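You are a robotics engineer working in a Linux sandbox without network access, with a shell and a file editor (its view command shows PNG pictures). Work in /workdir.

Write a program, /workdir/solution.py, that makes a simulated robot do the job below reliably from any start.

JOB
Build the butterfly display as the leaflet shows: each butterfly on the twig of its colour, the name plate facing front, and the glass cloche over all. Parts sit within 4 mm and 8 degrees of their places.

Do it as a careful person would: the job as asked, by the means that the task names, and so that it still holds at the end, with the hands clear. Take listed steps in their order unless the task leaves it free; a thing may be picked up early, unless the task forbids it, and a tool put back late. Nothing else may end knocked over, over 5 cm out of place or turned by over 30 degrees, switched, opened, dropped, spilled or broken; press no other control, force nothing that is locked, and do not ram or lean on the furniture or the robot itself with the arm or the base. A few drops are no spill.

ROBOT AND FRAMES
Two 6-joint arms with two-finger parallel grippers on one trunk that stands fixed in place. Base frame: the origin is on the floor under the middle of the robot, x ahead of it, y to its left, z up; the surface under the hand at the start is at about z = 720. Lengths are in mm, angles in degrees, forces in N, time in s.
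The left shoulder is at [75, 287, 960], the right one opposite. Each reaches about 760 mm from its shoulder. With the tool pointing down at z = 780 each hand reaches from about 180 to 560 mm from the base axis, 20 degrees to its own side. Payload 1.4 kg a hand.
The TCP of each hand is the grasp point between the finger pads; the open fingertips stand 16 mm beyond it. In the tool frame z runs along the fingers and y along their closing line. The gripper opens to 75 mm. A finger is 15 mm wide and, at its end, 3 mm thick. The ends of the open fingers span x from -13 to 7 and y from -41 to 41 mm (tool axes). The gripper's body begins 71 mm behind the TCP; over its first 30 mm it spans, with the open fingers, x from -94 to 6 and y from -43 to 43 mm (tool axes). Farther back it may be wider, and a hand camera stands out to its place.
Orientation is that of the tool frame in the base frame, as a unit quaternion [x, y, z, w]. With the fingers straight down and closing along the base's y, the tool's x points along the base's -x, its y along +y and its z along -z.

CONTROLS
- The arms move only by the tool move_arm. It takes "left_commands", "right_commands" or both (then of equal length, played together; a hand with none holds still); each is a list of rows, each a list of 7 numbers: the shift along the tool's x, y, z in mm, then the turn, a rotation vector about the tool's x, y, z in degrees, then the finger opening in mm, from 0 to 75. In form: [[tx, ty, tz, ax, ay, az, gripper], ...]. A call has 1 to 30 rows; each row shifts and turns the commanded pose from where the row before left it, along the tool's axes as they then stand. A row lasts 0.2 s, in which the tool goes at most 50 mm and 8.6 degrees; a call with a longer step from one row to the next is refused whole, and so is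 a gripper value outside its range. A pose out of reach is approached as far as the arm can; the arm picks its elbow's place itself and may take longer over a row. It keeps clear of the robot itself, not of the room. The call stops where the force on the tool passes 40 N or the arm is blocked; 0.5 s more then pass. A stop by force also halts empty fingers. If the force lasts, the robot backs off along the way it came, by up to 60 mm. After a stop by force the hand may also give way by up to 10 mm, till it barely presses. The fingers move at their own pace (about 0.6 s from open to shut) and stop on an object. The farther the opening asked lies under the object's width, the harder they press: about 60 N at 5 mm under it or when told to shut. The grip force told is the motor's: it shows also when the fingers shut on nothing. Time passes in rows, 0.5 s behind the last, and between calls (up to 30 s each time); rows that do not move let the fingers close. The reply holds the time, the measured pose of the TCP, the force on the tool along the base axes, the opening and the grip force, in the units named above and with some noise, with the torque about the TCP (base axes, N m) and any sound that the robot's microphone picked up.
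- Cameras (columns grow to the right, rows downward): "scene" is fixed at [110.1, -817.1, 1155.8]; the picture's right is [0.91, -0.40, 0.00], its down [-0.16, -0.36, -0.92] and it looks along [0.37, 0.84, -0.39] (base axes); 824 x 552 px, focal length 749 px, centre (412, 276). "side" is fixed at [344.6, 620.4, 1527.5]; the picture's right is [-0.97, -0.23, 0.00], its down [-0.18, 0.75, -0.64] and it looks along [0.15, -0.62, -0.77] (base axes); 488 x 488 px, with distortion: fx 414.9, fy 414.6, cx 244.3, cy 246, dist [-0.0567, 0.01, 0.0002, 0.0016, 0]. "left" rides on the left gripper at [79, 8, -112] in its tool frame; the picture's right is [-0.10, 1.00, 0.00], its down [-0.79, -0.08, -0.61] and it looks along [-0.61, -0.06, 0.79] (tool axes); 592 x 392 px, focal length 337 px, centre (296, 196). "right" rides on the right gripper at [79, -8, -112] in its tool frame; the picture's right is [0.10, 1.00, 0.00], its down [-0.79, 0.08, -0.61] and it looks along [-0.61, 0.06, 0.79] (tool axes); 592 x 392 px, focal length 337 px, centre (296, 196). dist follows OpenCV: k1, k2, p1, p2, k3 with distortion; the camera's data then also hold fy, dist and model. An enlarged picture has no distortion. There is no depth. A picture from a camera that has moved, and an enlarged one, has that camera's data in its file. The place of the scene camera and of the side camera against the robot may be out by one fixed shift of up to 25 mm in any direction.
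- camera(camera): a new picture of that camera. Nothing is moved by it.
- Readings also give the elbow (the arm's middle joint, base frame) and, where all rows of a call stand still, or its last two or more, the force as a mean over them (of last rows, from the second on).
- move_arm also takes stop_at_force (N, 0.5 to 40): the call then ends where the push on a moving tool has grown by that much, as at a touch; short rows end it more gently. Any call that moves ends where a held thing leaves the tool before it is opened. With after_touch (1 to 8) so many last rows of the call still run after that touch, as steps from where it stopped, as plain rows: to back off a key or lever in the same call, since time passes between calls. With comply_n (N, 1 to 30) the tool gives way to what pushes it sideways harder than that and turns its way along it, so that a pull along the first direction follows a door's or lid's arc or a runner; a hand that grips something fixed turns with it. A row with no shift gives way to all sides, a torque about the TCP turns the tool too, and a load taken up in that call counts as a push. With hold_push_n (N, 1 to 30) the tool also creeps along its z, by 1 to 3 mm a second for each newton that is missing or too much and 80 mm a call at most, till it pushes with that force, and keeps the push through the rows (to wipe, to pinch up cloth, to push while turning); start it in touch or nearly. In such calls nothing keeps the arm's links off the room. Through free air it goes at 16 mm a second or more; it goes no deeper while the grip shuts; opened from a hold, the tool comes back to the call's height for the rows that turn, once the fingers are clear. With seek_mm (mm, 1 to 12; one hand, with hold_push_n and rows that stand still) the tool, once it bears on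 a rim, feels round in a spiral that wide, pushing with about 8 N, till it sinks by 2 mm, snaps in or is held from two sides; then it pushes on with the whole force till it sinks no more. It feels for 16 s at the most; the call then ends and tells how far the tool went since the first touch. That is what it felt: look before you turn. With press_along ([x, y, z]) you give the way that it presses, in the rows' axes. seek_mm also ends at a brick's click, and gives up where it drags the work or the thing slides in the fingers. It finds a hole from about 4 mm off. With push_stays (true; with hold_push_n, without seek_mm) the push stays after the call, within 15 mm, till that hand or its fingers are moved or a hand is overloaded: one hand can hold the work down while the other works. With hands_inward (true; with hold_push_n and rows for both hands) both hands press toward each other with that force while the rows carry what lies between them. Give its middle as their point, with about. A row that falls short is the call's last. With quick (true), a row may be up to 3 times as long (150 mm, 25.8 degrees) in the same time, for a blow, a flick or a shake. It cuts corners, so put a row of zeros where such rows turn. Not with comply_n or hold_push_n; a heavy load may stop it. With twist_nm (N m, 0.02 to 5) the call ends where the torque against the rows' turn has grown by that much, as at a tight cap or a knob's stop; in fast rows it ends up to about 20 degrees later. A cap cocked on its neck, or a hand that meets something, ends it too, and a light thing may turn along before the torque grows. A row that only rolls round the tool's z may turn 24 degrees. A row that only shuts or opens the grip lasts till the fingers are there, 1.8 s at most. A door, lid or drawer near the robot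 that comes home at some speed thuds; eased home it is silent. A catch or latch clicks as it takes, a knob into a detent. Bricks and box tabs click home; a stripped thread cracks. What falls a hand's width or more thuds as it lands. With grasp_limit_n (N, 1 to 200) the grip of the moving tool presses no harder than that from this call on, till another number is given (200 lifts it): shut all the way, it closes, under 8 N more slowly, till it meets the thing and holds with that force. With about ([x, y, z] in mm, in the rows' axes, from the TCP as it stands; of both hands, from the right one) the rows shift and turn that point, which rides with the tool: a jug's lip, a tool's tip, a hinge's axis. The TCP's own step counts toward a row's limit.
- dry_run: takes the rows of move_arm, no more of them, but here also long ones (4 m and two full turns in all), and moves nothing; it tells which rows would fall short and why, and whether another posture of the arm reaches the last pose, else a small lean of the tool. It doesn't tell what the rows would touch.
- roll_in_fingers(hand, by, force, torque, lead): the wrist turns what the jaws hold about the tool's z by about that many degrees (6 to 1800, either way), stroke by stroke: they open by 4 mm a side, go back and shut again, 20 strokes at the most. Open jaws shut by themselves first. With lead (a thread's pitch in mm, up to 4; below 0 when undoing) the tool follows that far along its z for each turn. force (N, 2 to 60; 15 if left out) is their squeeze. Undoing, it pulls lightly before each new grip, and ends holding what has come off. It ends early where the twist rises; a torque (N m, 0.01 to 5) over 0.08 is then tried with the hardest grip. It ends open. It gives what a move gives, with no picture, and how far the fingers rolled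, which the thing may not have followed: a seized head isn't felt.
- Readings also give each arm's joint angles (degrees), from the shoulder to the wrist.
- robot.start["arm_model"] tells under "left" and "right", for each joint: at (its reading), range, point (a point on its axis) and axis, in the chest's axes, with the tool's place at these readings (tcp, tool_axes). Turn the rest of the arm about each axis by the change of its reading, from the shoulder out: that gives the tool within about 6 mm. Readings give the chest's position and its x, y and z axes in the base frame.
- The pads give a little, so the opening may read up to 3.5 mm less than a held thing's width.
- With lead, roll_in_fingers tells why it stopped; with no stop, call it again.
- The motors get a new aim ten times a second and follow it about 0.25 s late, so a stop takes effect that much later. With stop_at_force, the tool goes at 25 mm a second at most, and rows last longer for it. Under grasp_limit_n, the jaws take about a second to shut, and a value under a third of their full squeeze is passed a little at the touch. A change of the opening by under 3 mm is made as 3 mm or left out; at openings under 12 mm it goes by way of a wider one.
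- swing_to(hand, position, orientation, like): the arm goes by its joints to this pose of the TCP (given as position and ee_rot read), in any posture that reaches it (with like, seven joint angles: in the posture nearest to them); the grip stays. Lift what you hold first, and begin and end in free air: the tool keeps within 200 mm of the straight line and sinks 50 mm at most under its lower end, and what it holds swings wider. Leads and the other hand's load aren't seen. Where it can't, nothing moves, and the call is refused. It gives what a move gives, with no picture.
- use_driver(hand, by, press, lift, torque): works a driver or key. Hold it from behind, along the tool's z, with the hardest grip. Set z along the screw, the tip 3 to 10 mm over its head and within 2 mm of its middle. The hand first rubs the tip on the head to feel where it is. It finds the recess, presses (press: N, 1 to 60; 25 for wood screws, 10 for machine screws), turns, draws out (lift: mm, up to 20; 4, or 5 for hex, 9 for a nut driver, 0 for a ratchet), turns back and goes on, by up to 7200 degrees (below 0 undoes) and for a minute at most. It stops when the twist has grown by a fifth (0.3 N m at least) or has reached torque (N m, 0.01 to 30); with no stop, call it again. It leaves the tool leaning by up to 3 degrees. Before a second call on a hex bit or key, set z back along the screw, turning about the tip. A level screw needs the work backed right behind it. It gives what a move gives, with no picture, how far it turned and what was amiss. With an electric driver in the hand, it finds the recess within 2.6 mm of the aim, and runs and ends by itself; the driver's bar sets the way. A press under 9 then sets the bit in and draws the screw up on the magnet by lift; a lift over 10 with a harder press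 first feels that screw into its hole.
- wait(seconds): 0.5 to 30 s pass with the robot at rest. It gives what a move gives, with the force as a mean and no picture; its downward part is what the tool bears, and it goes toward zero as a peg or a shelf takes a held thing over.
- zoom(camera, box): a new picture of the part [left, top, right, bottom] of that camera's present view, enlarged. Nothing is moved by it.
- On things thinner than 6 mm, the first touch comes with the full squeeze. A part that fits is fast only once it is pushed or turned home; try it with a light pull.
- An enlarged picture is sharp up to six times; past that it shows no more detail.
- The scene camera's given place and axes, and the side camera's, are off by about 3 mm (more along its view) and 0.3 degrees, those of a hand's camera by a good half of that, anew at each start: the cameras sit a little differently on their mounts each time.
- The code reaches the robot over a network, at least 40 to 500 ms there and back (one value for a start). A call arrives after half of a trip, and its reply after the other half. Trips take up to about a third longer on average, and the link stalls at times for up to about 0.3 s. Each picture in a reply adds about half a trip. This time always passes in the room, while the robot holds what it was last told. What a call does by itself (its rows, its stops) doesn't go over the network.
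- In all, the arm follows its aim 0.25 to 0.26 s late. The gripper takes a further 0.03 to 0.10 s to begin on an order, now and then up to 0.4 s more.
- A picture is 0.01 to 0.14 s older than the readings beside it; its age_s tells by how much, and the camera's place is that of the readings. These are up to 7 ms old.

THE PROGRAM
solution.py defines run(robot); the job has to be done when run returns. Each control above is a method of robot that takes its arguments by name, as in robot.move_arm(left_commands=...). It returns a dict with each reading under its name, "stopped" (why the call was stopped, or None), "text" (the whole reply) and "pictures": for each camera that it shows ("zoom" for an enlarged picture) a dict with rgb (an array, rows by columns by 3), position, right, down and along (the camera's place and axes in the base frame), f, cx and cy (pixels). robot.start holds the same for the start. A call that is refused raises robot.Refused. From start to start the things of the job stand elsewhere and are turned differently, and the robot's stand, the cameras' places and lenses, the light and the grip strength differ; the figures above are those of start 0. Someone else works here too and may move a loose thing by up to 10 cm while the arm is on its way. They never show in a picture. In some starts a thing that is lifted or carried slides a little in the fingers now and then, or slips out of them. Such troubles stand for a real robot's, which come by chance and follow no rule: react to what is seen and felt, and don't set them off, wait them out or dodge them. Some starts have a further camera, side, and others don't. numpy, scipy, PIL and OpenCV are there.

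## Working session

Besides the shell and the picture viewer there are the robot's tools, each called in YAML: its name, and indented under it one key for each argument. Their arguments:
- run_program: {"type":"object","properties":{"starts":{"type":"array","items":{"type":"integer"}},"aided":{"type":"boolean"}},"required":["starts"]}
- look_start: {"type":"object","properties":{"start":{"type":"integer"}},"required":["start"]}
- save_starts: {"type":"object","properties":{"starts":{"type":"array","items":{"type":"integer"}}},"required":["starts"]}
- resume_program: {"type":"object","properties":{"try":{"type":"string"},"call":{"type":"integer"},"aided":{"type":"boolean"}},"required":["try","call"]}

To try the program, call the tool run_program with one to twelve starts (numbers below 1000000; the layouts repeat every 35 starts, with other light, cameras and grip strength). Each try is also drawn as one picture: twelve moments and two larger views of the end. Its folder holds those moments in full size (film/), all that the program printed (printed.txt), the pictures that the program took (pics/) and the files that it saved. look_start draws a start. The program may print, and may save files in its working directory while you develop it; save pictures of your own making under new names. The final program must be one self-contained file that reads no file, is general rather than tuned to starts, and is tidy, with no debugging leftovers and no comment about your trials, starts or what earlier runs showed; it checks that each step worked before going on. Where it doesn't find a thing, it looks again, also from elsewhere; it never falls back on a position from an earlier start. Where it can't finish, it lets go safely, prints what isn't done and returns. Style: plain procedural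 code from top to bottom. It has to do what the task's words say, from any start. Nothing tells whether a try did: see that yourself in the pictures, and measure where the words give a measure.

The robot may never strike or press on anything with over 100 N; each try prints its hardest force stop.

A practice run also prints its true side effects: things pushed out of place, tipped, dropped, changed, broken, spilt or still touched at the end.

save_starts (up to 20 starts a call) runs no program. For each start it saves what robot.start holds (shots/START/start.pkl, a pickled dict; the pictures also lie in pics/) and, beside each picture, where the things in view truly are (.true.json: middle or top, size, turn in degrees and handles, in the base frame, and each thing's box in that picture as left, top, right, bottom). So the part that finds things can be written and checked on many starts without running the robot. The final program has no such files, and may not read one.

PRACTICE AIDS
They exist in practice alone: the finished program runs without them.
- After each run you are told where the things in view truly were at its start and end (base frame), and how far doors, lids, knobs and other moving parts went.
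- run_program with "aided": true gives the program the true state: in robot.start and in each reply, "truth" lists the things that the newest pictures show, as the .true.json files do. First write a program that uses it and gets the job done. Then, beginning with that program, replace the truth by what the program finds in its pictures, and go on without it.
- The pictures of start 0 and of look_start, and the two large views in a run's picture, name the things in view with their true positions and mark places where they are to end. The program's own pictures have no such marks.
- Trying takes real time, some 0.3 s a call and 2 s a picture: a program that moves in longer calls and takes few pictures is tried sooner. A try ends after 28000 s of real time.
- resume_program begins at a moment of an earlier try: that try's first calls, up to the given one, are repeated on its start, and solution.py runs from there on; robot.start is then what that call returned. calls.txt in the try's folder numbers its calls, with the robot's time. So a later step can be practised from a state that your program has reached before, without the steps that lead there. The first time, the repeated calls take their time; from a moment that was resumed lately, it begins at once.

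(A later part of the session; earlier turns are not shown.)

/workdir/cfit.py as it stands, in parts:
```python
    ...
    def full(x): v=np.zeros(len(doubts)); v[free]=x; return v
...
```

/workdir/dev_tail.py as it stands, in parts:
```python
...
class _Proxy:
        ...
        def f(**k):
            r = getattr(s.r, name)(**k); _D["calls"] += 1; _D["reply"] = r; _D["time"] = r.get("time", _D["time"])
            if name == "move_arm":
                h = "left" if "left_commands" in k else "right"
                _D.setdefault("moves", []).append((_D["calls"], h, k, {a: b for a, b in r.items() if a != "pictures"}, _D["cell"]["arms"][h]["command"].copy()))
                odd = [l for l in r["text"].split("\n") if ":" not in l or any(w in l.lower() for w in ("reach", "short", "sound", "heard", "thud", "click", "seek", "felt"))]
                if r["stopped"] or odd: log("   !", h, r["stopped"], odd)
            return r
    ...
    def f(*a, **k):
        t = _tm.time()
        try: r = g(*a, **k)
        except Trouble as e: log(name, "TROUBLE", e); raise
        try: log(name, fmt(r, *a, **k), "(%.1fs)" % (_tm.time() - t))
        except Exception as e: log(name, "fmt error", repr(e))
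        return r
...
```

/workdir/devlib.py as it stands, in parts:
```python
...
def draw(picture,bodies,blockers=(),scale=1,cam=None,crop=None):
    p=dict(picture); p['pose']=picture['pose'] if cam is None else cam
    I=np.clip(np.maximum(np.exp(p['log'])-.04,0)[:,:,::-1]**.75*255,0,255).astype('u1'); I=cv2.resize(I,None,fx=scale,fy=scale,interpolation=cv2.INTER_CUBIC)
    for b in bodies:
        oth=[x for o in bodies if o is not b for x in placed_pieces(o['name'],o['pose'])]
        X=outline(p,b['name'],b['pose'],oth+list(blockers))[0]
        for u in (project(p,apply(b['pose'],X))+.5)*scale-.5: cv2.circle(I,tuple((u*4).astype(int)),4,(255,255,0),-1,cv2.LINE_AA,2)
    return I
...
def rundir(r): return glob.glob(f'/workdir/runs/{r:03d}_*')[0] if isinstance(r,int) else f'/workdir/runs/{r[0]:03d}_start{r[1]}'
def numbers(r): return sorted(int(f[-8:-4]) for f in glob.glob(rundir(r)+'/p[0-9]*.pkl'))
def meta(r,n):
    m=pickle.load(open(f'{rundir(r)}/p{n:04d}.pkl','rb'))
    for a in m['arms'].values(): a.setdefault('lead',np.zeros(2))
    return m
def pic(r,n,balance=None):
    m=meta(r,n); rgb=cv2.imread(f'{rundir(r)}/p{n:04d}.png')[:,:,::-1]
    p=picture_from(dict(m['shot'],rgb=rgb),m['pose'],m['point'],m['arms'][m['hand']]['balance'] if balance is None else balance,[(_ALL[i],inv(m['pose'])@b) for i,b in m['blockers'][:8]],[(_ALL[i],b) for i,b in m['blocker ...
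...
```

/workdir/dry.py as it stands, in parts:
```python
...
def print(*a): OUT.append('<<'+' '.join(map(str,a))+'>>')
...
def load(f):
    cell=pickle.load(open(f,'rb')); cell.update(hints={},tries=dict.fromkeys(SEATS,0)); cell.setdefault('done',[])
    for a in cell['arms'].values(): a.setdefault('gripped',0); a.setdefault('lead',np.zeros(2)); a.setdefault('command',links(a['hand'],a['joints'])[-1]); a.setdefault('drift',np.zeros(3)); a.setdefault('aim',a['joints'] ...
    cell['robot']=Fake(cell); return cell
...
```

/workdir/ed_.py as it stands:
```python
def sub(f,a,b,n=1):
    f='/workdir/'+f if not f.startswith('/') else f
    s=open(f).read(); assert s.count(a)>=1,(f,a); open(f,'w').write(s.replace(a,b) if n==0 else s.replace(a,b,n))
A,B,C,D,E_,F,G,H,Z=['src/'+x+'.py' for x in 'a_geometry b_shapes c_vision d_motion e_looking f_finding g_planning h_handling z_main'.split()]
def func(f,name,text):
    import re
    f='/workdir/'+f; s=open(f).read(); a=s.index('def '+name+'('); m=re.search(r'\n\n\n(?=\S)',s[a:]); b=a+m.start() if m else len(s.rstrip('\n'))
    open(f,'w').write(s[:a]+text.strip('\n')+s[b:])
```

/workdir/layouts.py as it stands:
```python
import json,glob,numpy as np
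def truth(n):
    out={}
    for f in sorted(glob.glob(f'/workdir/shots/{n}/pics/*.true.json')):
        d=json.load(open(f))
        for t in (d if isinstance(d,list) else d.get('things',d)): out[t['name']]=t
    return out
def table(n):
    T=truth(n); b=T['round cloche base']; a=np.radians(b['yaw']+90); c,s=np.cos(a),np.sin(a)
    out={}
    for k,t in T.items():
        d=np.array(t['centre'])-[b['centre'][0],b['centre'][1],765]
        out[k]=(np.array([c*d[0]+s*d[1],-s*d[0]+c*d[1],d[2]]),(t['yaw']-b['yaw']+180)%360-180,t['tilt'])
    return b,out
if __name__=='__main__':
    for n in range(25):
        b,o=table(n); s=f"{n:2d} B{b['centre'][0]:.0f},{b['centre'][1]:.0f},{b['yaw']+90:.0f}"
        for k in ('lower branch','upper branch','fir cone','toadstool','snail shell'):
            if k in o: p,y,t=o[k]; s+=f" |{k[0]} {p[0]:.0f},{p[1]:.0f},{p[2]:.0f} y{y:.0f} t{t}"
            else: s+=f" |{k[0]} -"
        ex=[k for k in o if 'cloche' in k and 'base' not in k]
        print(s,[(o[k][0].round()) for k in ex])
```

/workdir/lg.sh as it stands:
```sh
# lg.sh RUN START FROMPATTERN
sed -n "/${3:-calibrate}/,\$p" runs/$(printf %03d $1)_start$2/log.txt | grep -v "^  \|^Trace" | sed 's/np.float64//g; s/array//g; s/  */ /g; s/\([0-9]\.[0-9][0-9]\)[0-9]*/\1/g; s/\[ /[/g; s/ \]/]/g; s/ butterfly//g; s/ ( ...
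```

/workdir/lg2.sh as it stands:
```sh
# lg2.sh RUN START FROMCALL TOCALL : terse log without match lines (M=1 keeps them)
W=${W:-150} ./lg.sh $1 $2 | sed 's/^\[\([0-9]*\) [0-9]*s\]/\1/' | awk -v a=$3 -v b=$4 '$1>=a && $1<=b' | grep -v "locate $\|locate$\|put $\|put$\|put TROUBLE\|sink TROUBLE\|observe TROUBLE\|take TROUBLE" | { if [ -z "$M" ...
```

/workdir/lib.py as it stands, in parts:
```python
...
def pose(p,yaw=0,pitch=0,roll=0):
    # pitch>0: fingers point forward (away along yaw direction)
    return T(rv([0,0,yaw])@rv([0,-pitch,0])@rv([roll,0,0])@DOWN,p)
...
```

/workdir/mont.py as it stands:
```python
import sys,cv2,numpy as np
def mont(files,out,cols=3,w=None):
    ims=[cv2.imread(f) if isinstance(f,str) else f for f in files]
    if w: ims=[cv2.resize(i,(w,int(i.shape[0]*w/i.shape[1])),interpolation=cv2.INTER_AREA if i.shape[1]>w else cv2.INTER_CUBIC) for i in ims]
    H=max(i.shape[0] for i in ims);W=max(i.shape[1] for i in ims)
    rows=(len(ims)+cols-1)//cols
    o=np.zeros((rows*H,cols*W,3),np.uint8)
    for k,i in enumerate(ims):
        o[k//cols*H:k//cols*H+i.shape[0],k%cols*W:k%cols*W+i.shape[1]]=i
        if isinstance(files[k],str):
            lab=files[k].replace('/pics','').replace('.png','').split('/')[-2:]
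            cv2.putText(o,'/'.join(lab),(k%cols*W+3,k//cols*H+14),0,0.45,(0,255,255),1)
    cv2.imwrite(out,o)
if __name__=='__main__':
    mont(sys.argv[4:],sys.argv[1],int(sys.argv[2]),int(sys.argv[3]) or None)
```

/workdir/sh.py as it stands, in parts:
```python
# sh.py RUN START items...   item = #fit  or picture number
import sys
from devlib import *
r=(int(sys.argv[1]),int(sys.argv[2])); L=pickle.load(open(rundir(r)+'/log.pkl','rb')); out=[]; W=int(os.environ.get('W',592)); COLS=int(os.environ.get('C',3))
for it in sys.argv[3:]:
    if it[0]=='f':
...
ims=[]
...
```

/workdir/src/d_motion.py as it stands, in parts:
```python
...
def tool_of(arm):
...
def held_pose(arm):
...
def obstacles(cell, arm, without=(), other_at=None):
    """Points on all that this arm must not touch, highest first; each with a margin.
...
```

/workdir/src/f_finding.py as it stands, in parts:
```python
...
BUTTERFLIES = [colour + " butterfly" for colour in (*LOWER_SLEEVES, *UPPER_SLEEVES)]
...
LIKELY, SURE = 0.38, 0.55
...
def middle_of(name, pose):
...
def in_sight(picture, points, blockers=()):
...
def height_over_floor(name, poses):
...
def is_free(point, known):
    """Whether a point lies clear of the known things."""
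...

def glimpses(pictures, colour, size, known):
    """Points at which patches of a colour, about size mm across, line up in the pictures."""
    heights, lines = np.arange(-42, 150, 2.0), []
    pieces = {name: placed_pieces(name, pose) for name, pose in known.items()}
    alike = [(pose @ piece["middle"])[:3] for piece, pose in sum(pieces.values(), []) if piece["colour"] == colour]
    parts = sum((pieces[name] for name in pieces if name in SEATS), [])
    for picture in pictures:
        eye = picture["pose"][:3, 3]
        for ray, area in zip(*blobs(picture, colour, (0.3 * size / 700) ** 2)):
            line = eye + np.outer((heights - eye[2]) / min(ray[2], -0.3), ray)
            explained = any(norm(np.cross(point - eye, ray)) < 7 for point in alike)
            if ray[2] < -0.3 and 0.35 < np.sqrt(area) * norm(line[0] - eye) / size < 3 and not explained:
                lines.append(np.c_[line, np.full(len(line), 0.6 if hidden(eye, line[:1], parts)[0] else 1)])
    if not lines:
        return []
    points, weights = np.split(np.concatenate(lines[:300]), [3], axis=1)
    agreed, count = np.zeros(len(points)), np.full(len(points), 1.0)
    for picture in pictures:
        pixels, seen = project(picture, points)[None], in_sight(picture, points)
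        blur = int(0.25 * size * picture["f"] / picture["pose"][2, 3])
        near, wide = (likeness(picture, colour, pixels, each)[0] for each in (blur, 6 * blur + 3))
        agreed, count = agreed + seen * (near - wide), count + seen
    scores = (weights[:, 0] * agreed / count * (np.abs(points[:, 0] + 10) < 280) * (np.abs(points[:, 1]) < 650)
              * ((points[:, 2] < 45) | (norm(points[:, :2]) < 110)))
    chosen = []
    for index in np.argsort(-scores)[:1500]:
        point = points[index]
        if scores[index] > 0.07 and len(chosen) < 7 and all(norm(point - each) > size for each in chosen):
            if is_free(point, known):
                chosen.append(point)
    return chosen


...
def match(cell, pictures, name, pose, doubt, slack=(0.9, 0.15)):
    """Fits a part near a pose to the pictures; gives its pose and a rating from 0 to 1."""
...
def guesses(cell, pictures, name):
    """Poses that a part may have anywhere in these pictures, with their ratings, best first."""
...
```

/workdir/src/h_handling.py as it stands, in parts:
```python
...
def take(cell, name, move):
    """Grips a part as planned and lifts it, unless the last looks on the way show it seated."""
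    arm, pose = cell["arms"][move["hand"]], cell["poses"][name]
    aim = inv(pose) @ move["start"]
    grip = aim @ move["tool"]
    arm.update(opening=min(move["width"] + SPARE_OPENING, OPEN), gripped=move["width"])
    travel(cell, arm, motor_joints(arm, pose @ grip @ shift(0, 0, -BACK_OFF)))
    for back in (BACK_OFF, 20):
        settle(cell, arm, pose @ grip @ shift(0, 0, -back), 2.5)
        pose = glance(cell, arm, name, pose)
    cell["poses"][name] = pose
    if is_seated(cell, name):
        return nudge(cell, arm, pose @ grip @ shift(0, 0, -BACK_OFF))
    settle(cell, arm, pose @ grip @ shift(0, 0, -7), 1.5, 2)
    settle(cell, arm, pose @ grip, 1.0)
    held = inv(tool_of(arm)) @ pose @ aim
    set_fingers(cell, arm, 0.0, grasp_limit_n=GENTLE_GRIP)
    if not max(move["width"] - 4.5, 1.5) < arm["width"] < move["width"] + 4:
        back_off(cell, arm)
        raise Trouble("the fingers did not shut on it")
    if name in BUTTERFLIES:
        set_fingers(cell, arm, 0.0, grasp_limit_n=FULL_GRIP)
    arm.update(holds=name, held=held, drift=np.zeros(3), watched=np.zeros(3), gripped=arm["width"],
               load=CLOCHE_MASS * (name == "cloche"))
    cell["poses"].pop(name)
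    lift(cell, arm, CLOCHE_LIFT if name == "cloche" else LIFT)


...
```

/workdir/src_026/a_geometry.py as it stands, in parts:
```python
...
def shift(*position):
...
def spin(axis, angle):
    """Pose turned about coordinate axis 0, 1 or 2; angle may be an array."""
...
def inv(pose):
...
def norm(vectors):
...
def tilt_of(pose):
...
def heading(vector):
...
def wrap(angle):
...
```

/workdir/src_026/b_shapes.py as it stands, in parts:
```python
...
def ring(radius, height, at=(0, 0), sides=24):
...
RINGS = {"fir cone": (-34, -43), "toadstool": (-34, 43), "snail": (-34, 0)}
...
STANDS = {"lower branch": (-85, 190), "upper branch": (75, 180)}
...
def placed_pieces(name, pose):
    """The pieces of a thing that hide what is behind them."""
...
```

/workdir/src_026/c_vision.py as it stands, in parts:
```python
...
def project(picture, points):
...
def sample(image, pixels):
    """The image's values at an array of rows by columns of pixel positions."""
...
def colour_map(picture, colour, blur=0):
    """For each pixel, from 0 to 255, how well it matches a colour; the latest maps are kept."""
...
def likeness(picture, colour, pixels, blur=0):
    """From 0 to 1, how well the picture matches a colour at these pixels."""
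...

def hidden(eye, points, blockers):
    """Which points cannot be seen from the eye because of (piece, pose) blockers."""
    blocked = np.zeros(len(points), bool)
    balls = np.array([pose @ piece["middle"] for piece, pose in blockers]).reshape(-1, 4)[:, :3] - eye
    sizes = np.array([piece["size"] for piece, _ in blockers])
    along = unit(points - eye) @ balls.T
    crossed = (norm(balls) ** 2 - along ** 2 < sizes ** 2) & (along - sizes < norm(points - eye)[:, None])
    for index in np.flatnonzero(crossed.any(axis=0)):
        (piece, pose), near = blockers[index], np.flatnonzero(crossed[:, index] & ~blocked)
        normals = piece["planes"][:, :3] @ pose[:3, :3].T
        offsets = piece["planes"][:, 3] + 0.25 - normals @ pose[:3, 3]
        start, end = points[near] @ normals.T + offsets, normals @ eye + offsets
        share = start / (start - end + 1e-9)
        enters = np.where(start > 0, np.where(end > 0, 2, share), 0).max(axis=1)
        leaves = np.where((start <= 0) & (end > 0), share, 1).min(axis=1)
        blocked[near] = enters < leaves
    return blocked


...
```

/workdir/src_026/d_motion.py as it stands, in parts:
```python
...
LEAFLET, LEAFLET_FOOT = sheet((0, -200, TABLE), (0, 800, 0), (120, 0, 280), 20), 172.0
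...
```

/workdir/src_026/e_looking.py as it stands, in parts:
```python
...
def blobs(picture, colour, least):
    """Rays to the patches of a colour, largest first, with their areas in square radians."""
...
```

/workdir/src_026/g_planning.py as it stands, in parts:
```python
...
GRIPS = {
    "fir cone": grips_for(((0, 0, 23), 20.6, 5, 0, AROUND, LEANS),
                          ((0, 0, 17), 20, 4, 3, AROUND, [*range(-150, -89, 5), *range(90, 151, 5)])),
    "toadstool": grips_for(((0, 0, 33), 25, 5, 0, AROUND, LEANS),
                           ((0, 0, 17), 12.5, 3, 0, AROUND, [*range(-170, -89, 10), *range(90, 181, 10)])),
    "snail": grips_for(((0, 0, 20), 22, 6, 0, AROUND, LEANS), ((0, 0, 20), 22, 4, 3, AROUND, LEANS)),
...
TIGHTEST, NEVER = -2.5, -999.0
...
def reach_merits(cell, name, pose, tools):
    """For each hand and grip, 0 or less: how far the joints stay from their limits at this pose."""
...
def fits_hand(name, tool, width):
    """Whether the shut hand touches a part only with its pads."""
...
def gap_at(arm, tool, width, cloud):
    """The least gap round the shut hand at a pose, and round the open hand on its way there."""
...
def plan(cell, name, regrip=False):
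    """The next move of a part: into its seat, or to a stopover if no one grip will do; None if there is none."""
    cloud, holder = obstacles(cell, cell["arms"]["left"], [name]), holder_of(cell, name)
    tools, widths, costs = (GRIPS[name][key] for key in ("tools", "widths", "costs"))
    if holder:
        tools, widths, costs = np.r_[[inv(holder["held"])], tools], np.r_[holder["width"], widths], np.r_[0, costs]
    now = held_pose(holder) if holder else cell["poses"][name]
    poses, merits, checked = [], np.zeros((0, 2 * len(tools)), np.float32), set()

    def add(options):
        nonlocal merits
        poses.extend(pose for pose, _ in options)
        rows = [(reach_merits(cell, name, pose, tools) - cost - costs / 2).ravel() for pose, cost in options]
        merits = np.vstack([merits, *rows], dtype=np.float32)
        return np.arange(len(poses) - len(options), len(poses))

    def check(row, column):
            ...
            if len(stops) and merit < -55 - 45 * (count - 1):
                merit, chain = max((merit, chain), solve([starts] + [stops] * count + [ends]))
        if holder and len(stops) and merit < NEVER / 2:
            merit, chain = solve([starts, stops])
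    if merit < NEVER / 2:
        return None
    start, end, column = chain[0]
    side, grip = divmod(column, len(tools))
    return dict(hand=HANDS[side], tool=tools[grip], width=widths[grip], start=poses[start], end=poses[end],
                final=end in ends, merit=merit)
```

```bash
cd /workdir && export OMP_NUM_THREADS=1; cat > t2.py <<'E'
exec(open('/workdir/devlib.py').read())
cell=dict(meta((26,24),164),done=[]); name='fir cone'; T=GRIPS[name]['tools']; pose=cell['poses'][name]
m=reach_merits(cell,name,pose,T); print((m>NEVER).sum(axis=1)); arm=cell['arms']['left']; cl=obstacles(cell,arm,[name])
def desc(T):
    y=heading(T[:,1])-90; d=spin(2,-y)@T
    return '%s y%.0f p%.0f'%((T@[0,0,12,1])[:3].round().astype(int),wrap(y),np.degrees(np.arctan2(d[0,2],-d[2,2])))
out=[]
noleaf=cl[:,~np.isin(cl[0].round(3),(LEAFLET[:,0]+cl[0].max()-120).round(3))]
for g in np.flatnonzero(m[0]>NEVER):
    out.append((round(gap_at(arm,pose@T[g],20,cl),1),round(gap_at(arm,pose@T[g],20,noleaf),1),round(m[0,g]),desc(T[g]),fits_hand(name,T[g],20)))
for o in sorted(out)[::-1][:14]: print(o)
print(sorted(out,key=lambda o:-o[1])[:10])
print(plan(cell,name))
E
python3 t2.py; W=600 C=3 python3 sh.py 26 24 pic156 pic158 pic160 pic178 pic49 pic51
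```

```text
[1 0]
(np.float64(-2.9), np.float64(-2.9), -7, '[ 0  0 17] y-10 p120', True)
[(np.float64(-2.9), np.float64(-2.9), -7, '[ 0  0 17] y-10 p120', True)]
NoneTraceback (most recent call last):
  File "/workdir/sh.py", line 10, in <module>
    else: p=pic(r,int(it)); out.append((draw(p,[]),f'p{it} {p["hand"]}'))
                  ~~~^^^^
ValueError: invalid literal for int() with base 10: 'pic156'
```

```bash
cd /workdir && export OMP_NUM_THREADS=1; cat sh.py; W=600 C=3 python3 sh.py 26 24 156 158 160 178 49 51
```

```text
# sh.py RUN START items...   item = #fit  or picture number
import sys
from devlib import *
r=(int(sys.argv[1]),int(sys.argv[2])); L=pickle.load(open(rundir(r)+'/log.pkl','rb')); out=[]; W=int(os.environ.get('W',592)); COLS=int(os.environ.get('C',3))
for it in sys.argv[3:]:
    if it[0]=='f':
        call,ns,bodies,cams=L['fits'][int(it[1:])]
        for n,cam in zip(ns,cams):
            p=pic(r,n); I=draw(p,bodies,(),1,cam) if not os.environ.get('RAW') else draw(p,[]); out.append((I,f'{it} p{n} {p["hand"]}'))
    else: p=pic(r,int(it)); out.append((draw(p,[]),f'p{it} {p["hand"]}'))
ims=[]
for I,t in out:
    I=cv2.resize(I,(W,W*392//592),interpolation=cv2.INTER_AREA if W<592 else cv2.INTER_CUBIC); cv2.putText(I,t,(4,14),0,.5,(0,255,255),1); ims.append(I)
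while len(ims)%COLS: ims.append(ims[0]*0)
cv2.imwrite('/workdir/v/a.png',np.vstack([np.hstack(ims[i:i+COLS]) for i in range(0,len(ims),COLS)]))
```

View /workdir/v/a.png

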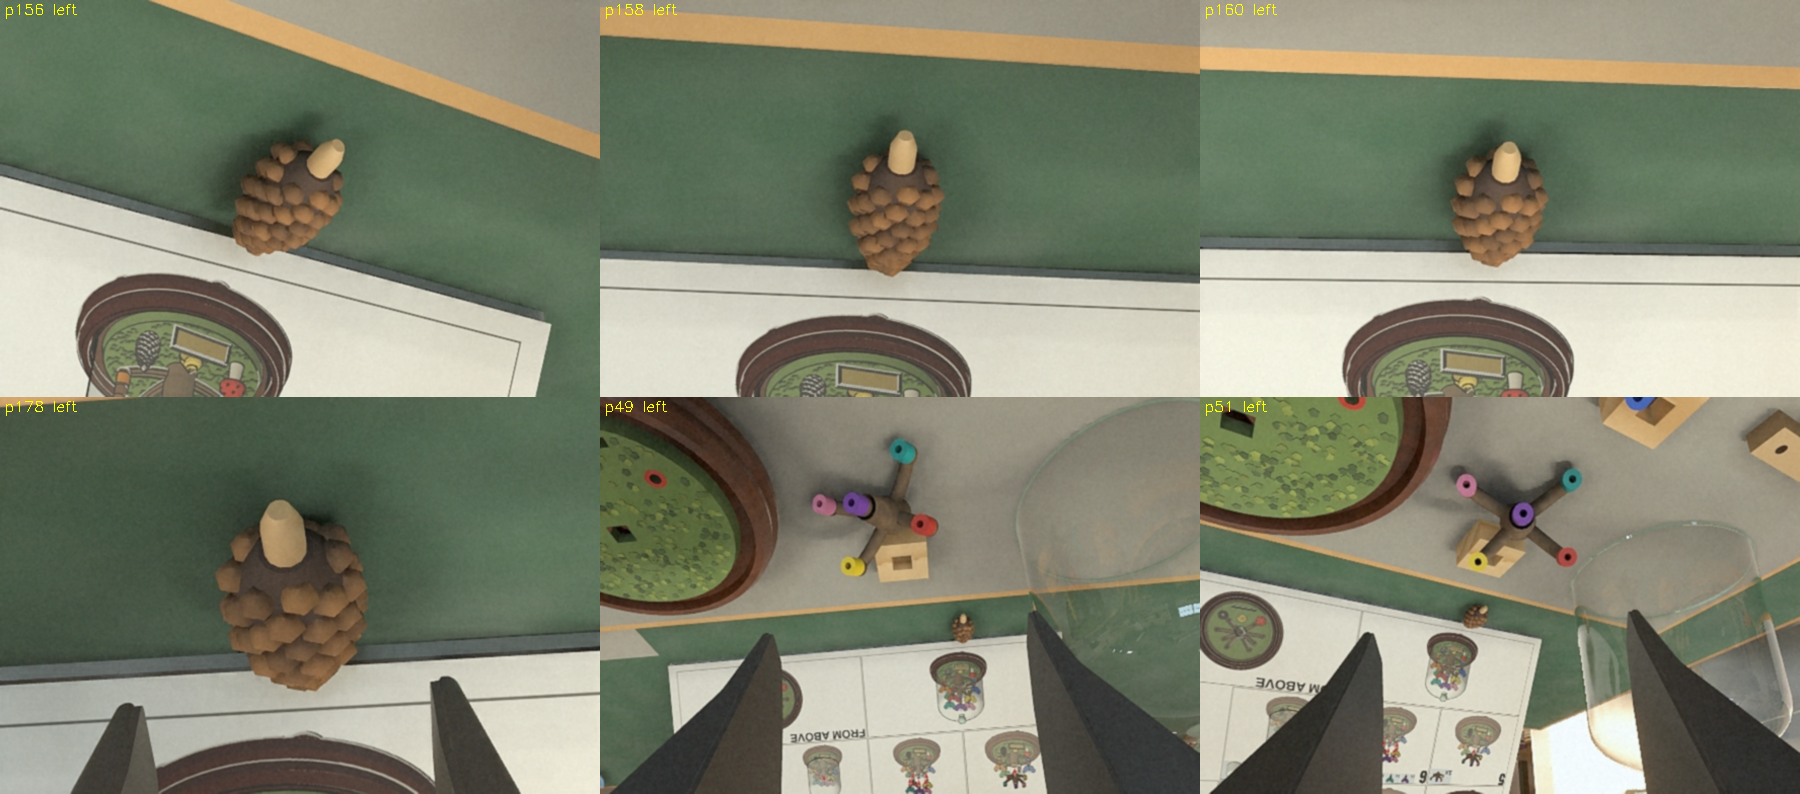

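```bash
cd /workdir && export OMP_NUM_THREADS=1; cat > e.py <<'E'
from ed_ import *
sub(G,'''    now = held_pose(holder) if holder else cell["poses"][name]
''','''    now = held_pose(holder) if holder else cell["poses"][name]
    now = shift(0, 0, max(-height_over_floor(name, now), 0)) @ now
''')
sub(G,'''width=widths[grip], start=poses[start], end=poses[end],
                final=end in ends, merit=merit)''','''width=widths[grip], aim=inv(now) @ poses[start],
                end=poses[end], final=end in ends, merit=merit)''')
sub(H,'''    aim = inv(pose) @ move["start"]
    grip = aim @ move["tool"]
''','''    grip = move["aim"] @ move["tool"]
''')
sub(H,'''inv(tool_of(arm)) @ pose @ aim''','''inv(tool_of(arm)) @ pose @ move["aim"]''')
E
python3 e.py; python3 t2.py | cut -c1-200 | head -8
cat > t3.py <<'E'
exec(open('/workdir/devlib.py').read())
r=(26,24); cell=pickle.load(open(rundir(r)+'/cp0075.pkl','rb')); P=[pic(r,n) for n in numbers(r) if 48<n<=75]
pt=np.array([[191,232,-35.]]); ims=[]
for p in P:
    if in_sight(p,pt)[0]:
        blur=int(0.25*25*p['f']/p['pose'][2,3]); u=project(p,pt)[None]
        print(p['n'],blur,round(p['scale'],2),[round(float(likeness(p,'scales',u,b)[0,0]),2) for b in (0,blur,6*blur+3)],norm(p['pose'][:3,3]-pt[0]).round())
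        ims.append(np.vstack([draw(p,[]),cv2.cvtColor(colour_map(p,'scales'),cv2.COLOR_GRAY2BGR)]))
cv2.imwrite('v/a.png',np.hstack(ims[:4]))
E
python3 t3.py; diff src/f_finding.py src_026/f_finding.py
```

```text
[1 0]
(np.float64(-2.9), np.float64(-2.9), -7, '[ 0  0 17] y-10 p120', True)
[(np.float64(-2.9), np.float64(-2.9), -7, '[ 0  0 17] y-10 p120', True)]
{'hand': 'left', 'tool': array([[ 0.57,  0.  ,  0.82, -9.83],
       [ 0.  ,  1.  ,  0.  ,  0.  ],
       [-0.82,  0.  ,  0.57, 10.12],
       [ 0.  ,  0.  ,  0.  ,  1.  ]]), 'width': np.float64(20.0), 'aim': array([[ 1., -0., -0.,  0.],
       [-0.,  1., -0., -0.],
49 12 1.26 [1.0, 0.48, 0.02] 509.0
51 15 1.26 [1.0, 0.32, 0.02] 524.0
59 9 1.25 [0.42, 0.2, 0.01] 601.0
63 15 1.26 [0.0, 0.0, 0.0] 651.0
79,81c79,80
<     pieces = {name: placed_pieces(name, pose) for name, pose in known.items()}
<     alike = [(pose @ piece["middle"])[:3] for piece, pose in sum(pieces.values(), []) if piece["colour"] == colour]
<     parts = sum((pieces[name] for name in pieces if name in SEATS), [])
---
>     alike = [(pose @ piece["middle"])[:3] for name, place in known.items()
>              for piece, pose in placed_pieces(name, place) if piece["colour"] == colour]
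84,85c83
<         for ray, area in zip(*blobs(picture, colour, (0.3 * size / 700) ** 2)):
<             line = eye + np.outer((heights - eye[2]) / min(ray[2], -0.3), ray)
---
>         for ray, area in zip(*blobs(picture, colour, (0.3 * size / eye[2]) ** 2)):
87,88c85,86
<             if ray[2] < -0.3 and 0.35 < np.sqrt(area) * norm(line[0] - eye) / size < 3 and not explained:
<                 lines.append(np.c_[line, np.full(len(line), 0.6 if hidden(eye, line[:1], parts)[0] else 1)])
---
>             if ray[2] < -0.3 and area < (2 * size / eye[2]) ** 2 and not explained:
>                 lines.append(eye + np.outer((heights - eye[2]) / ray[2], ray))
91c89
<     points, weights = np.split(np.concatenate(lines[:300]), [3], axis=1)
---
>     points = np.concatenate(lines[:300])
98c96
<     scores = (weights[:, 0] * agreed / count * (np.abs(points[:, 0] + 10) < 280) * (np.abs(points[:, 1]) < 650)
---
>     scores = (agreed / count * (np.abs(points[:, 0] + 10) < 280) * (np.abs(points[:, 1]) < 650)
103c101
<         if scores[index] > 0.07 and len(chosen) < 7 and all(norm(point - each) > size for each in chosen):
---
>         if scores[index] > 0.1 and len(chosen) < 6 and all(norm(point - each) > size for each in chosen):
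```

View /workdir/v/a.png

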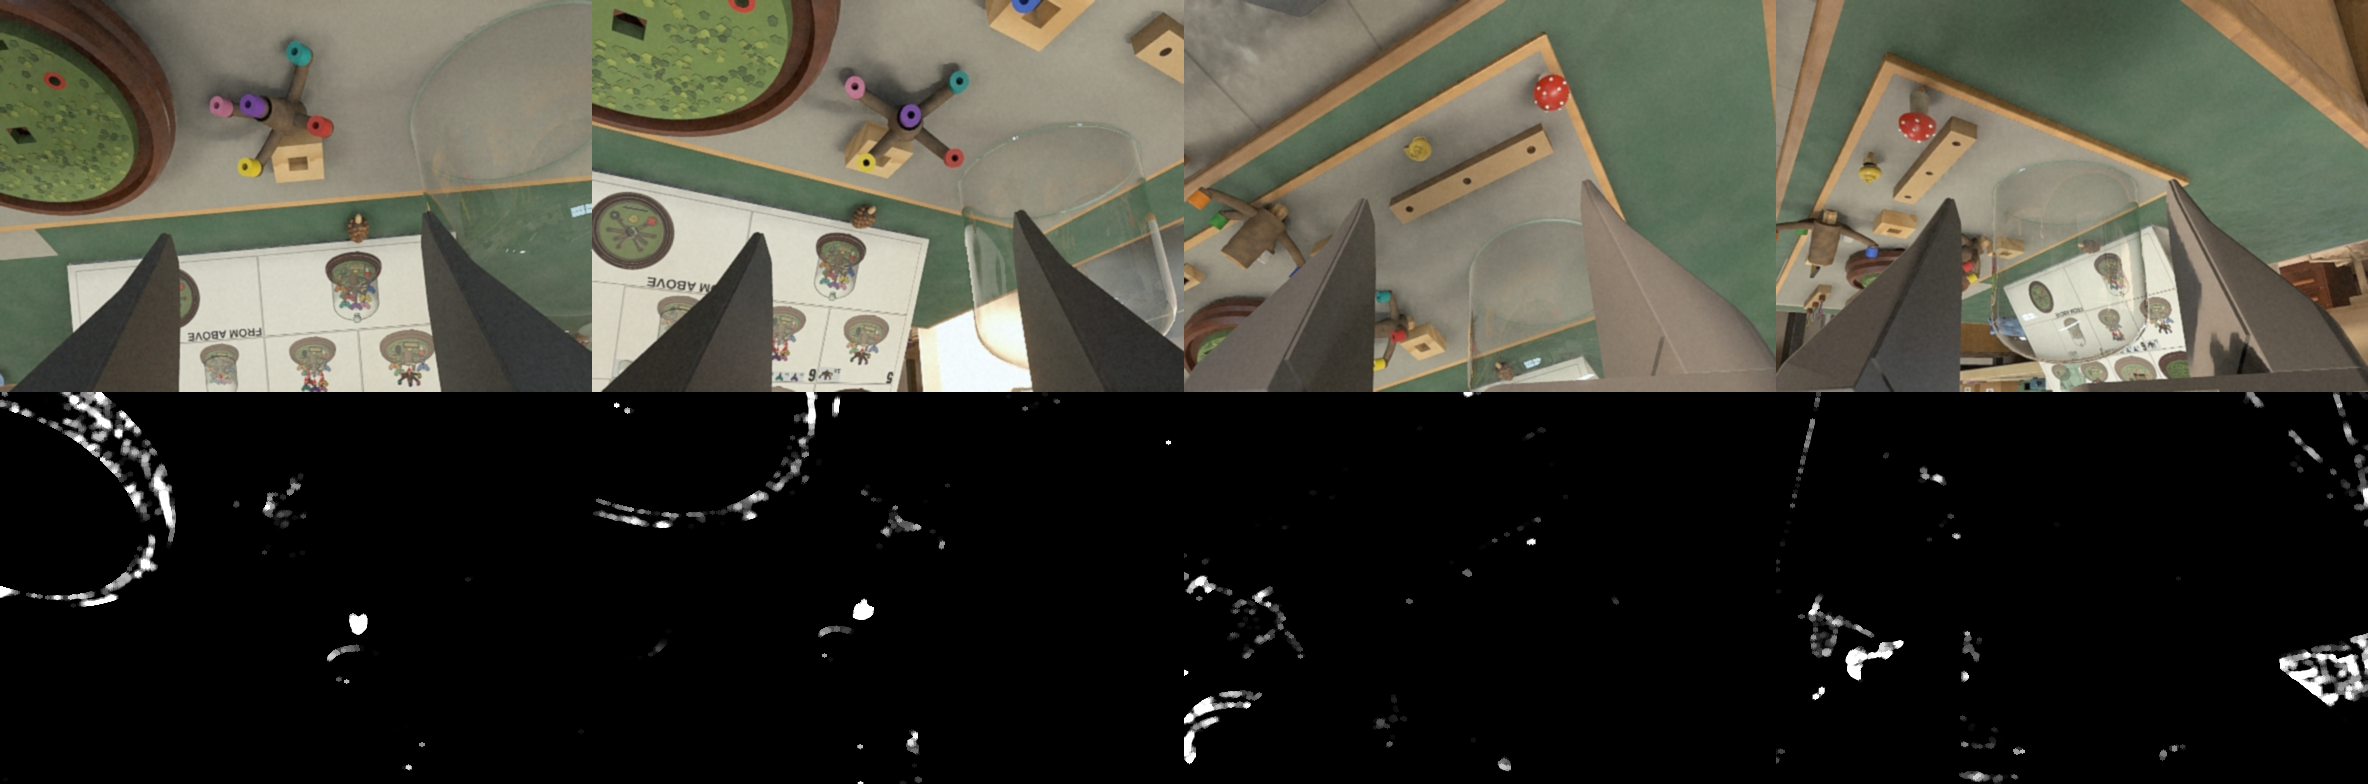

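```bash
cd /workdir && export OMP_NUM_THREADS=1; cat > e.py <<'E'
from ed_ import *
sub(C,'''def hidden(eye, points, blockers):''','''def patch_likeness(picture, colour, points, size):
    """From 0 to 1, how well the picture matches a colour over squares, size mm across, round these points."""
    sums = cv2.integral(colour_map(picture, colour), sdepth=cv2.CV_64F)
    halves = size / 2 * picture["f"] / norm(points - picture["pose"][:3, 3])
    signs = np.array([(1, 1), (-1, -1), (1, -1), (-1, 1)])
    corners = sample(sums, project(picture, points) + 0.5 + signs[:, None] * halves[:, None])
    return signs.prod(axis=1) @ corners / (255 * 4 * halves ** 2)


def hidden(eye, points, blockers):''')
func(F,'glimpses','''
def glimpses(pictures, colour, size, known):
    """Points at which patches of a colour, about size mm across, line up in the pictures."""
    heights, lines = np.arange(-42, 150, 2.0), []
    pieces = [piece for name, pose in known.items() if name != "tray" for piece in placed_pieces(name, pose)]
    alike = [(pose @ piece["middle"])[:3] for piece, pose in pieces if piece["colour"] == colour]
    for picture in pictures:
        eye = picture["pose"][:3, 3]
        for ray, area in zip(*blobs(picture, colour, (0.3 * size / 700) ** 2)):
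            line = eye + np.outer((heights - eye[2]) / min(ray[2], -0.3), ray)
            explained = any(norm(np.cross(point - eye, ray)) < 7 for point in alike)
            if ray[2] < -0.3 and 0.35 < np.sqrt(area) * norm(line[0] - eye) / size < 3 and not explained:
                lines.append(np.c_[line, np.full(len(line), 0.6 if hidden(eye, line[:1], pieces)[0] else 1)])
    if not lines:
        return []
    points, weights = np.split(np.concatenate(lines[:300]), [3], axis=1)
    agreed, count = np.zeros(len(points)), np.full(len(points), 1.0)
    for picture in pictures:
        near, wide = (patch_likeness(picture, colour, points, share * size) for share in (0.6, 3))
        seen = in_sight(picture, points)
        agreed, count = agreed + seen * (near - wide), count + seen
    scores = (weights[:, 0] * agreed / count * (np.abs(points[:, 0] + 10) < 280) * (np.abs(points[:, 1]) < 650)
              * ((points[:, 2] < 45) | (norm(points[:, :2]) < 110)))
    chosen = []
    for index in np.argsort(-scores)[:1500]:
        point = points[index]
        if scores[index] > 0.07 and len(chosen) < 7 and all(norm(point - each) > size for each in chosen):
            if is_free(point, known):
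                chosen.append(point)
    return chosen
''')
E
python3 e.py; cat orn.py; ls runs | tr '\n' ' '
```

```text
# replays first inspect of each ornament; lists best right / best wrong hypothesis
exec(open('/workdir/devlib.py').read())
import re,layouts
_ro=rating_of; ALL=[]
def rating_of(name,fit,blockers):
    r=_ro(name,fit,blockers); ALL.append((fit,r)); return r
for a in sys.argv[1:]:
    r=tuple(map(int,a.split('/'))); L=open(rundir(r)+'/log.txt').read().split('\n'); T=layouts.table(r[1]%35)[1]
    for name in RINGS:
      if os.environ.get('N','') not in name: continue
      taken=False
      for i,l in enumerate(L):
        if l.endswith('===== '+name) and not taken:
            nxt=[x for x in L[i+1:i+60]]; k=next((j for j,x in enumerate(nxt) if '=====' in x),59); taken=any(' take width' in x or 'did not shut' in x for x in nxt[:k])
            m=re.search(r'match #\d+ \[(.*?)\]',L[i+1])
            if not m: continue
            ns=list(map(int,m[1].split(','))); M=meta(r,ns[-1]); cp=pickle.load(open(rundir(r)+'/cp%04d.pkl'%int(l[1:].split()[0]),'rb'))
            cell=dict(M,done=cp['done'],hints={}); P=[pic(r,n) for n in ns]; look_at=lambda *a,**k:P; ALL.clear()
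            p,y,t=T[name+' shell'*(name=='snail')]; ok=inspect(cell,name,cp['poses'][name]); q=cell['poses'].get(name,np.eye(4))
            if len(ALL)<3: guesses(cell,P,name)
            good=lambda f:abs(tilt_of(f['pose'])-t)<22
            def d(g):
                if not g: return '-'
                f,x=max(g,key=lambda z:z[1]*plausibility(name,z[0]['pose'])); return 'r%.2f s%.2f t%.0f h%.0f'%(x*plausibility(name,f['pose']),f['support'],tilt_of(f['pose']),height_over_floor(name,f['pose']))
            print(a,ns[-1],name[:4],'dy%.0f'%wrap(heading(q[:,0])+90-y),'T',t,'->',ok,'%.0f'%tilt_of(q),(middle_of(name,q)-p).round(),'| right',d([z for z in ALL if good(z[0])]),'| wrong',d([z for z in ALL if not good(z[0])]),flush=True)
002_start0 004_start0 005_start0 006_start0 007_start0 008_start0 009_start0 010_start1 011_start1 012_start11 012_start13 012_start15 012_start18 012_start2 012_start7 013_start0 014_start0 015_start0 015_start7 016_start0 016_start7 016_start9 017_start0 017_start15 017_start18 017_start2 017_start7 017_start9 018_start7 019_start7 020_start0 020_start15 020_start18 020_start2 020_start7 021_start0 021_start13 021_start18 021_start3 021_start7 022_start0 023_start0 024_start0 025_start11 025_start14 025_start21 025_start22 025_start24 025_start4 026_start14 026_start22 026_start24 026_start37 026_start50 026_start53 
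```

```bash
cd /workdir && export OMP_NUM_THREADS=1; cat > stock.py <<'E'
# replays the survey of a run: how far each scattered part's best guess lies from the truth
exec(open('/workdir/devlib.py').read())
import layouts
for a in sys.argv[1:]:
    r=tuple(map(int,a.split('/'))); f=sorted(glob.glob(rundir(r)+'/cp*.pkl'))[0]; last=int(f[-8:-4]); cell=pickle.load(open(f,'rb'))
    P=[pic(r,n) for n in [n for n in numbers(r) if n<=last][-14:]]; T=layouts.table(r[1]%35)[1]; out=[]; t0=time.time()
    for name in (*STANDS,*RINGS): cell['poses'].pop(name,None)
    bf={n:cell['poses'].pop(n) for n in BUTTERFLIES+['name plate'] if n in cell['poses']}
    for name in (*STANDS,'toadstool','snail','fir cone'):
        if name=='toadstool': cell['poses'].update(bf)
        g=guesses(cell,P,name); p,y,t=T[name+' shell'*(name=='snail')]
        if g and g[0][1]>LIKELY: cell['poses'][name]=g[0][0]
        wrong=[x for q,x in g if norm(middle_of(name,q)-p)>25]
        out.append('%s %s'%(name[:4],'r%.2f d%.0f dt%.0f w%.2f'%(g[0][1],norm(middle_of(name,g[0][0])-p),tilt_of(g[0][0])-t,max(wrong+[0])) if g else 'NONE'))
    print(a,' | '.join(out),'%.0fs'%(time.time()-t0),flush=True)
E
(python3 stock.py 26/14 26/22 26/24 26/37 26/50 26/53 21/3 21/7 > v/d1.txt 2>&1 &) ; python3 stock.py 25/11 25/14 25/21 25/22 25/24 25/4 21/0 21/13 21/18 > v/d2.txt 2>&1; sleep 3; cat v/d1.txt v/d2.txt
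```

```text
26/14 lowe r0.78 d1 dt1 w0.23 | uppe r0.77 d2 dt0 w0.15 | toad r0.82 d3 dt1 w0.39 | snai r0.82 d2 dt4 w0.00 | fir  r0.89 d1 dt2 w0.54 18s
26/22 lowe r0.78 d2 dt-0 w0.32 | uppe r0.77 d2 dt0 w0.00 | toad r0.73 d5 dt2 w0.00 | snai r0.82 d2 dt-2 w0.00 | fir  r0.88 d1 dt11 w0.00 21s
26/24 lowe r0.78 d2 dt0 w0.27 | uppe r0.86 d2 dt-0 w0.18 | toad r0.83 d1 dt1 w0.00 | snai r0.82 d1 dt3 w0.00 | fir  r0.55 d3 dt3 w0.26 19s
26/37 lowe r0.81 d1 dt1 w0.17 | uppe r0.76 d5 dt0 w0.00 | toad r0.78 d3 dt2 w0.19 | snai r0.82 d3 dt1 w0.00 | fir  r0.92 d1 dt2 w0.00 19s
26/50 lowe r0.71 d4 dt-1 w0.28 | uppe r0.80 d2 dt1 w0.18 | toad r0.63 d3 dt12 w0.00 | snai r0.80 d2 dt1 w0.00 | fir  r0.89 d3 dt5 w0.00 19s
26/53 lowe r0.84 d1 dt0 w0.24 | uppe r0.85 d2 dt0 w0.17 | toad r0.74 d3 dt0 w0.39 | snai r0.82 d4 dt2 w0.00 | fir  r0.78 d3 dt16 w0.00 22s
21/3 lowe r0.80 d2 dt0 w0.26 | uppe r0.88 d2 dt0 w0.19 | toad r0.74 d2 dt2 w0.42 | snai r0.78 d3 dt2 w0.00 | fir  r0.78 d2 dt14 w0.00 19s
Traceback (most recent call last):
  File "/workdir/stock.py", line 5, in <module>
    r=tuple(map(int,a.split('/'))); f=sorted(glob.glob(rundir(r)+'/cp*.pkl'))[0]; last=int(f[-8:-4]); cell=pickle.load(open(f,'rb'))
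                                      ~~~~~~~~~~~~~~~~~~~~~~~~~~~~~~~~~~~~~~~^^^
IndexError: list index out of range
25/11 lowe r0.78 d2 dt1 w0.48 | uppe r0.82 d5 dt0 w0.00 | toad r0.76 d3 dt-0 w0.26 | snai r0.75 d7 dt9 w0.00 | fir  r0.90 d4 dt4 w0.00 17s
25/14 lowe r0.78 d1 dt1 w0.19 | uppe r0.80 d1 dt0 w0.22 | toad r0.82 d3 dt1 w0.32 | snai r0.82 d1 dt6 w0.00 | fir  r0.88 d2 dt2 w0.00 17s
25/21 lowe r0.72 d1 dt0 w0.38 | uppe r0.83 d2 dt-0 w0.17 | toad r0.80 d4 dt1 w0.21 | snai r0.83 d5 dt-4 w0.00 | fir  r0.92 d1 dt1 w0.00 18s
25/22 lowe r0.77 d2 dt0 w0.32 | uppe r0.74 d3 dt0 w0.16 | toad r0.76 d5 dt2 w0.00 | snai r0.83 d2 dt3 w0.00 | fir  r0.80 d3 dt12 w0.00 21s
25/24 lowe r0.81 d2 dt0 w0.26 | uppe r0.86 d2 dt0 w0.20 | toad r0.84 d3 dt0 w0.00 | snai r0.82 d2 dt1 w0.00 | fir  r0.85 d3 dt1 w0.00 18s
25/4 lowe r0.84 d1 dt0 w0.00 | uppe r0.90 d1 dt0 w0.17 | toad r0.83 d4 dt1 w0.47 | snai r0.67 d7 dt-50 w0.00 | fir  r0.93 d1 dt1 w0.00 21s
21/0 lowe r0.81 d2 dt0 w0.19 | uppe r0.85 d1 dt0 w0.00 | toad r0.85 d3 dt1 w0.26 | snai r0.83 d2 dt0 w0.00 | fir  r0.94 d3 dt2 w0.00 21s
21/13 lowe r0.78 d2 dt0 w0.19 | uppe r0.74 d2 dt0 w0.21 | toad r0.75 d5 dt1 w0.25 | snai r0.74 d5 dt15 w0.00 | fir  r0.90 d3 dt1 w0.00 18s
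21/18 lowe r0.87 d1 dt0 w0.29 | uppe r0.84 d2 dt0 w0.00 | toad r0.81 d2 dt0 w0.36 | snai r0.82 d4 dt2 w0.00 | fir  r0.80 d2 dt6 w0.00 20s
```

```bash
cd /workdir && export OMP_NUM_THREADS=1; M=1 W=170 ./lg2.sh 26 53 912 950; cat > t2.py <<'E'
exec(open('/workdir/devlib.py').read())
r=(26,53); ims=[]; name='teal butterfly'
for n in (923,925,945):
    if n not in numbers(r): continue
    M=meta(r,n); P=pic(r,n); pose=M['poses'][name]; ims.append(draw(P,[dict(name=name,pose=pose)]))
    res=[match(M,[P],name,shift(s)@pose,(2,.5)) for s in np.r_[np.zeros((1,3)),ring(4.5,0,sides=8)@P['pose'][:3,:3].T]]
    print(n,[(round(x,2),(q-pose)[:3,3].round().tolist()) for q,x in res])
    ims.append(draw(P,[dict(name=name,pose=max(res,key=lambda z:z[1])[0])]))
cv2.imwrite('v/a.png',np.vstack([np.hstack(ims[0::2]),np.hstack(ims[1::2])]))
E
python3 t2.py
```

```text
914 registered #273 [913, 914] upper branch s0.80 tilt 0.7 yaw 0.6 [-0.2 0.1 -0.1] [0. -1.5 0.9]
914 fit_held #274 s0.81 d[0.5 -0.1 0.2 -0. -0.5 -0.1]
914 observe off [0.4 0.3 0.4 -1. -0.9 -0.2] drift [-0.8 -0.4 3.]
914 sink [0.2 0.4 0.2]
919 registered #275 [918, 919] upper branch s0.76 tilt 0.7 yaw 0.3 [0.2 -1.6 0.7] [-0.8 0.4 -0.2]
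919 match #276 [918, 919] purple [3.5 -0.2 95.1 0.3 0.2 -0.3] d[-0.4 0.6 0.2 -0.4 0. -0.9] r0.71 s0.82
919 is_seated purple True [-0.4 0.6 0.2 -0.4 -0. -0.6]
919 ===== teal
923 match #277 [921, 923] teal [-19.3 -335.8 -32.8 -0.3 0.7 0.7] d[-0.5 -0.3 0.5 -0.4 0.9 -0.2] r0.81 s0.73
923 is_seated teal False [-45.8 -302.4 -104.6 -0.9 0.5 0.4]
923 plan teal merit -22 right [0 -1 20] y-101 p-20
925 match #278 [925] teal [-20. -333.9 -32.5 -0.5 0.3 0.7] d[-0.7 1.9 0.3 -0.2 -0.5 0.] r0.21 s0.20
925 PRINT teal: it is no longer where it was
925 ===== teal
929 match #279 [927, 929] teal [-19.6 -335.4 -32.6 -0.6 0.7 0.2] d[-0.3 0.4 0.3 -0.3 -0.1 -0.5] r0.80 s0.72
929 is_seated teal False [-46.1 -302. -104.4 -1.2 0.4 -0.1]
929 plan teal merit -21 right [0 -1 20] y-101 p-20
931 match #280 [931] teal [-20.5 -334. -32.1 -0.8 0.2 0.3] d[-0.9 1.4 0.5 -0.2 -0.4 0.1] r0.22 s0.19
931 PRINT teal: it is no longer where it was
931 ===== teal
935 match #281 [933, 935] teal [-19.6 -335.8 -32.6 -0.5 0.7 0.2] d[0. -0.4 0. 0.1 0. -0.] r0.81 s0.72
935 is_seated teal False [-46.1 -302.3 -104.3 -1.1 0.5 -0.1]
935 plan teal merit -21 right [0 -1 20] y-101 p-20
939 match #282 [939] teal [-20.4 -333.9 -32.4 -0.7 -0. 0.3] d[-0.8 1.9 0.2 -0.2 -0.7 0.1] r0.23 s0.23
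939 PRINT teal: it is no longer where it was
939 ===== teal
943 match #283 [941, 943] teal [-19.6 -335.7 -33.1 -0.5 0.9 0.2] d[-0. 0.1 -0.5 0. 0.2 -0.] r0.80 s0.72
943 is_seated teal False [-46.1 -302.3 -104.8 -1.1 0.6 -0.2]
943 plan teal merit -22 right [0 -1 20] y-101 p-20
945 match #284 [945] teal [-20.6 -333.9 -32.4 -0.7 0.3 0.2] d[-1. 1.8 0.7 -0.2 -0.5 0.1] r0.21 s0.19
945 PRINT teal: it is no longer where it was
945 ===== red
949 match #285 [947, 949] red [55.5 -216.7 -31.2 -4.6 -1.9 -0.7] d[-0.8 -2.3 2.9 -5.3 -1.8 -0.9] r0.75 s0.66
949 is_seated red False [77.6 -187.9 -103.9 -5.2 -2.1 -1.1]
949 plan red merit -19 right [0 -1 20] y79 p40Traceback (most recent call last):
  File "/workdir/t2.py", line 5, in <module>
    M=meta(r,n); P=pic(r,n); pose=M['poses'][name]; ims.append(draw(P,[dict(name=name,pose=pose)]))
                                  ~~~~~~~~~~^^^^^^
KeyError: 'teal butterfly'
```

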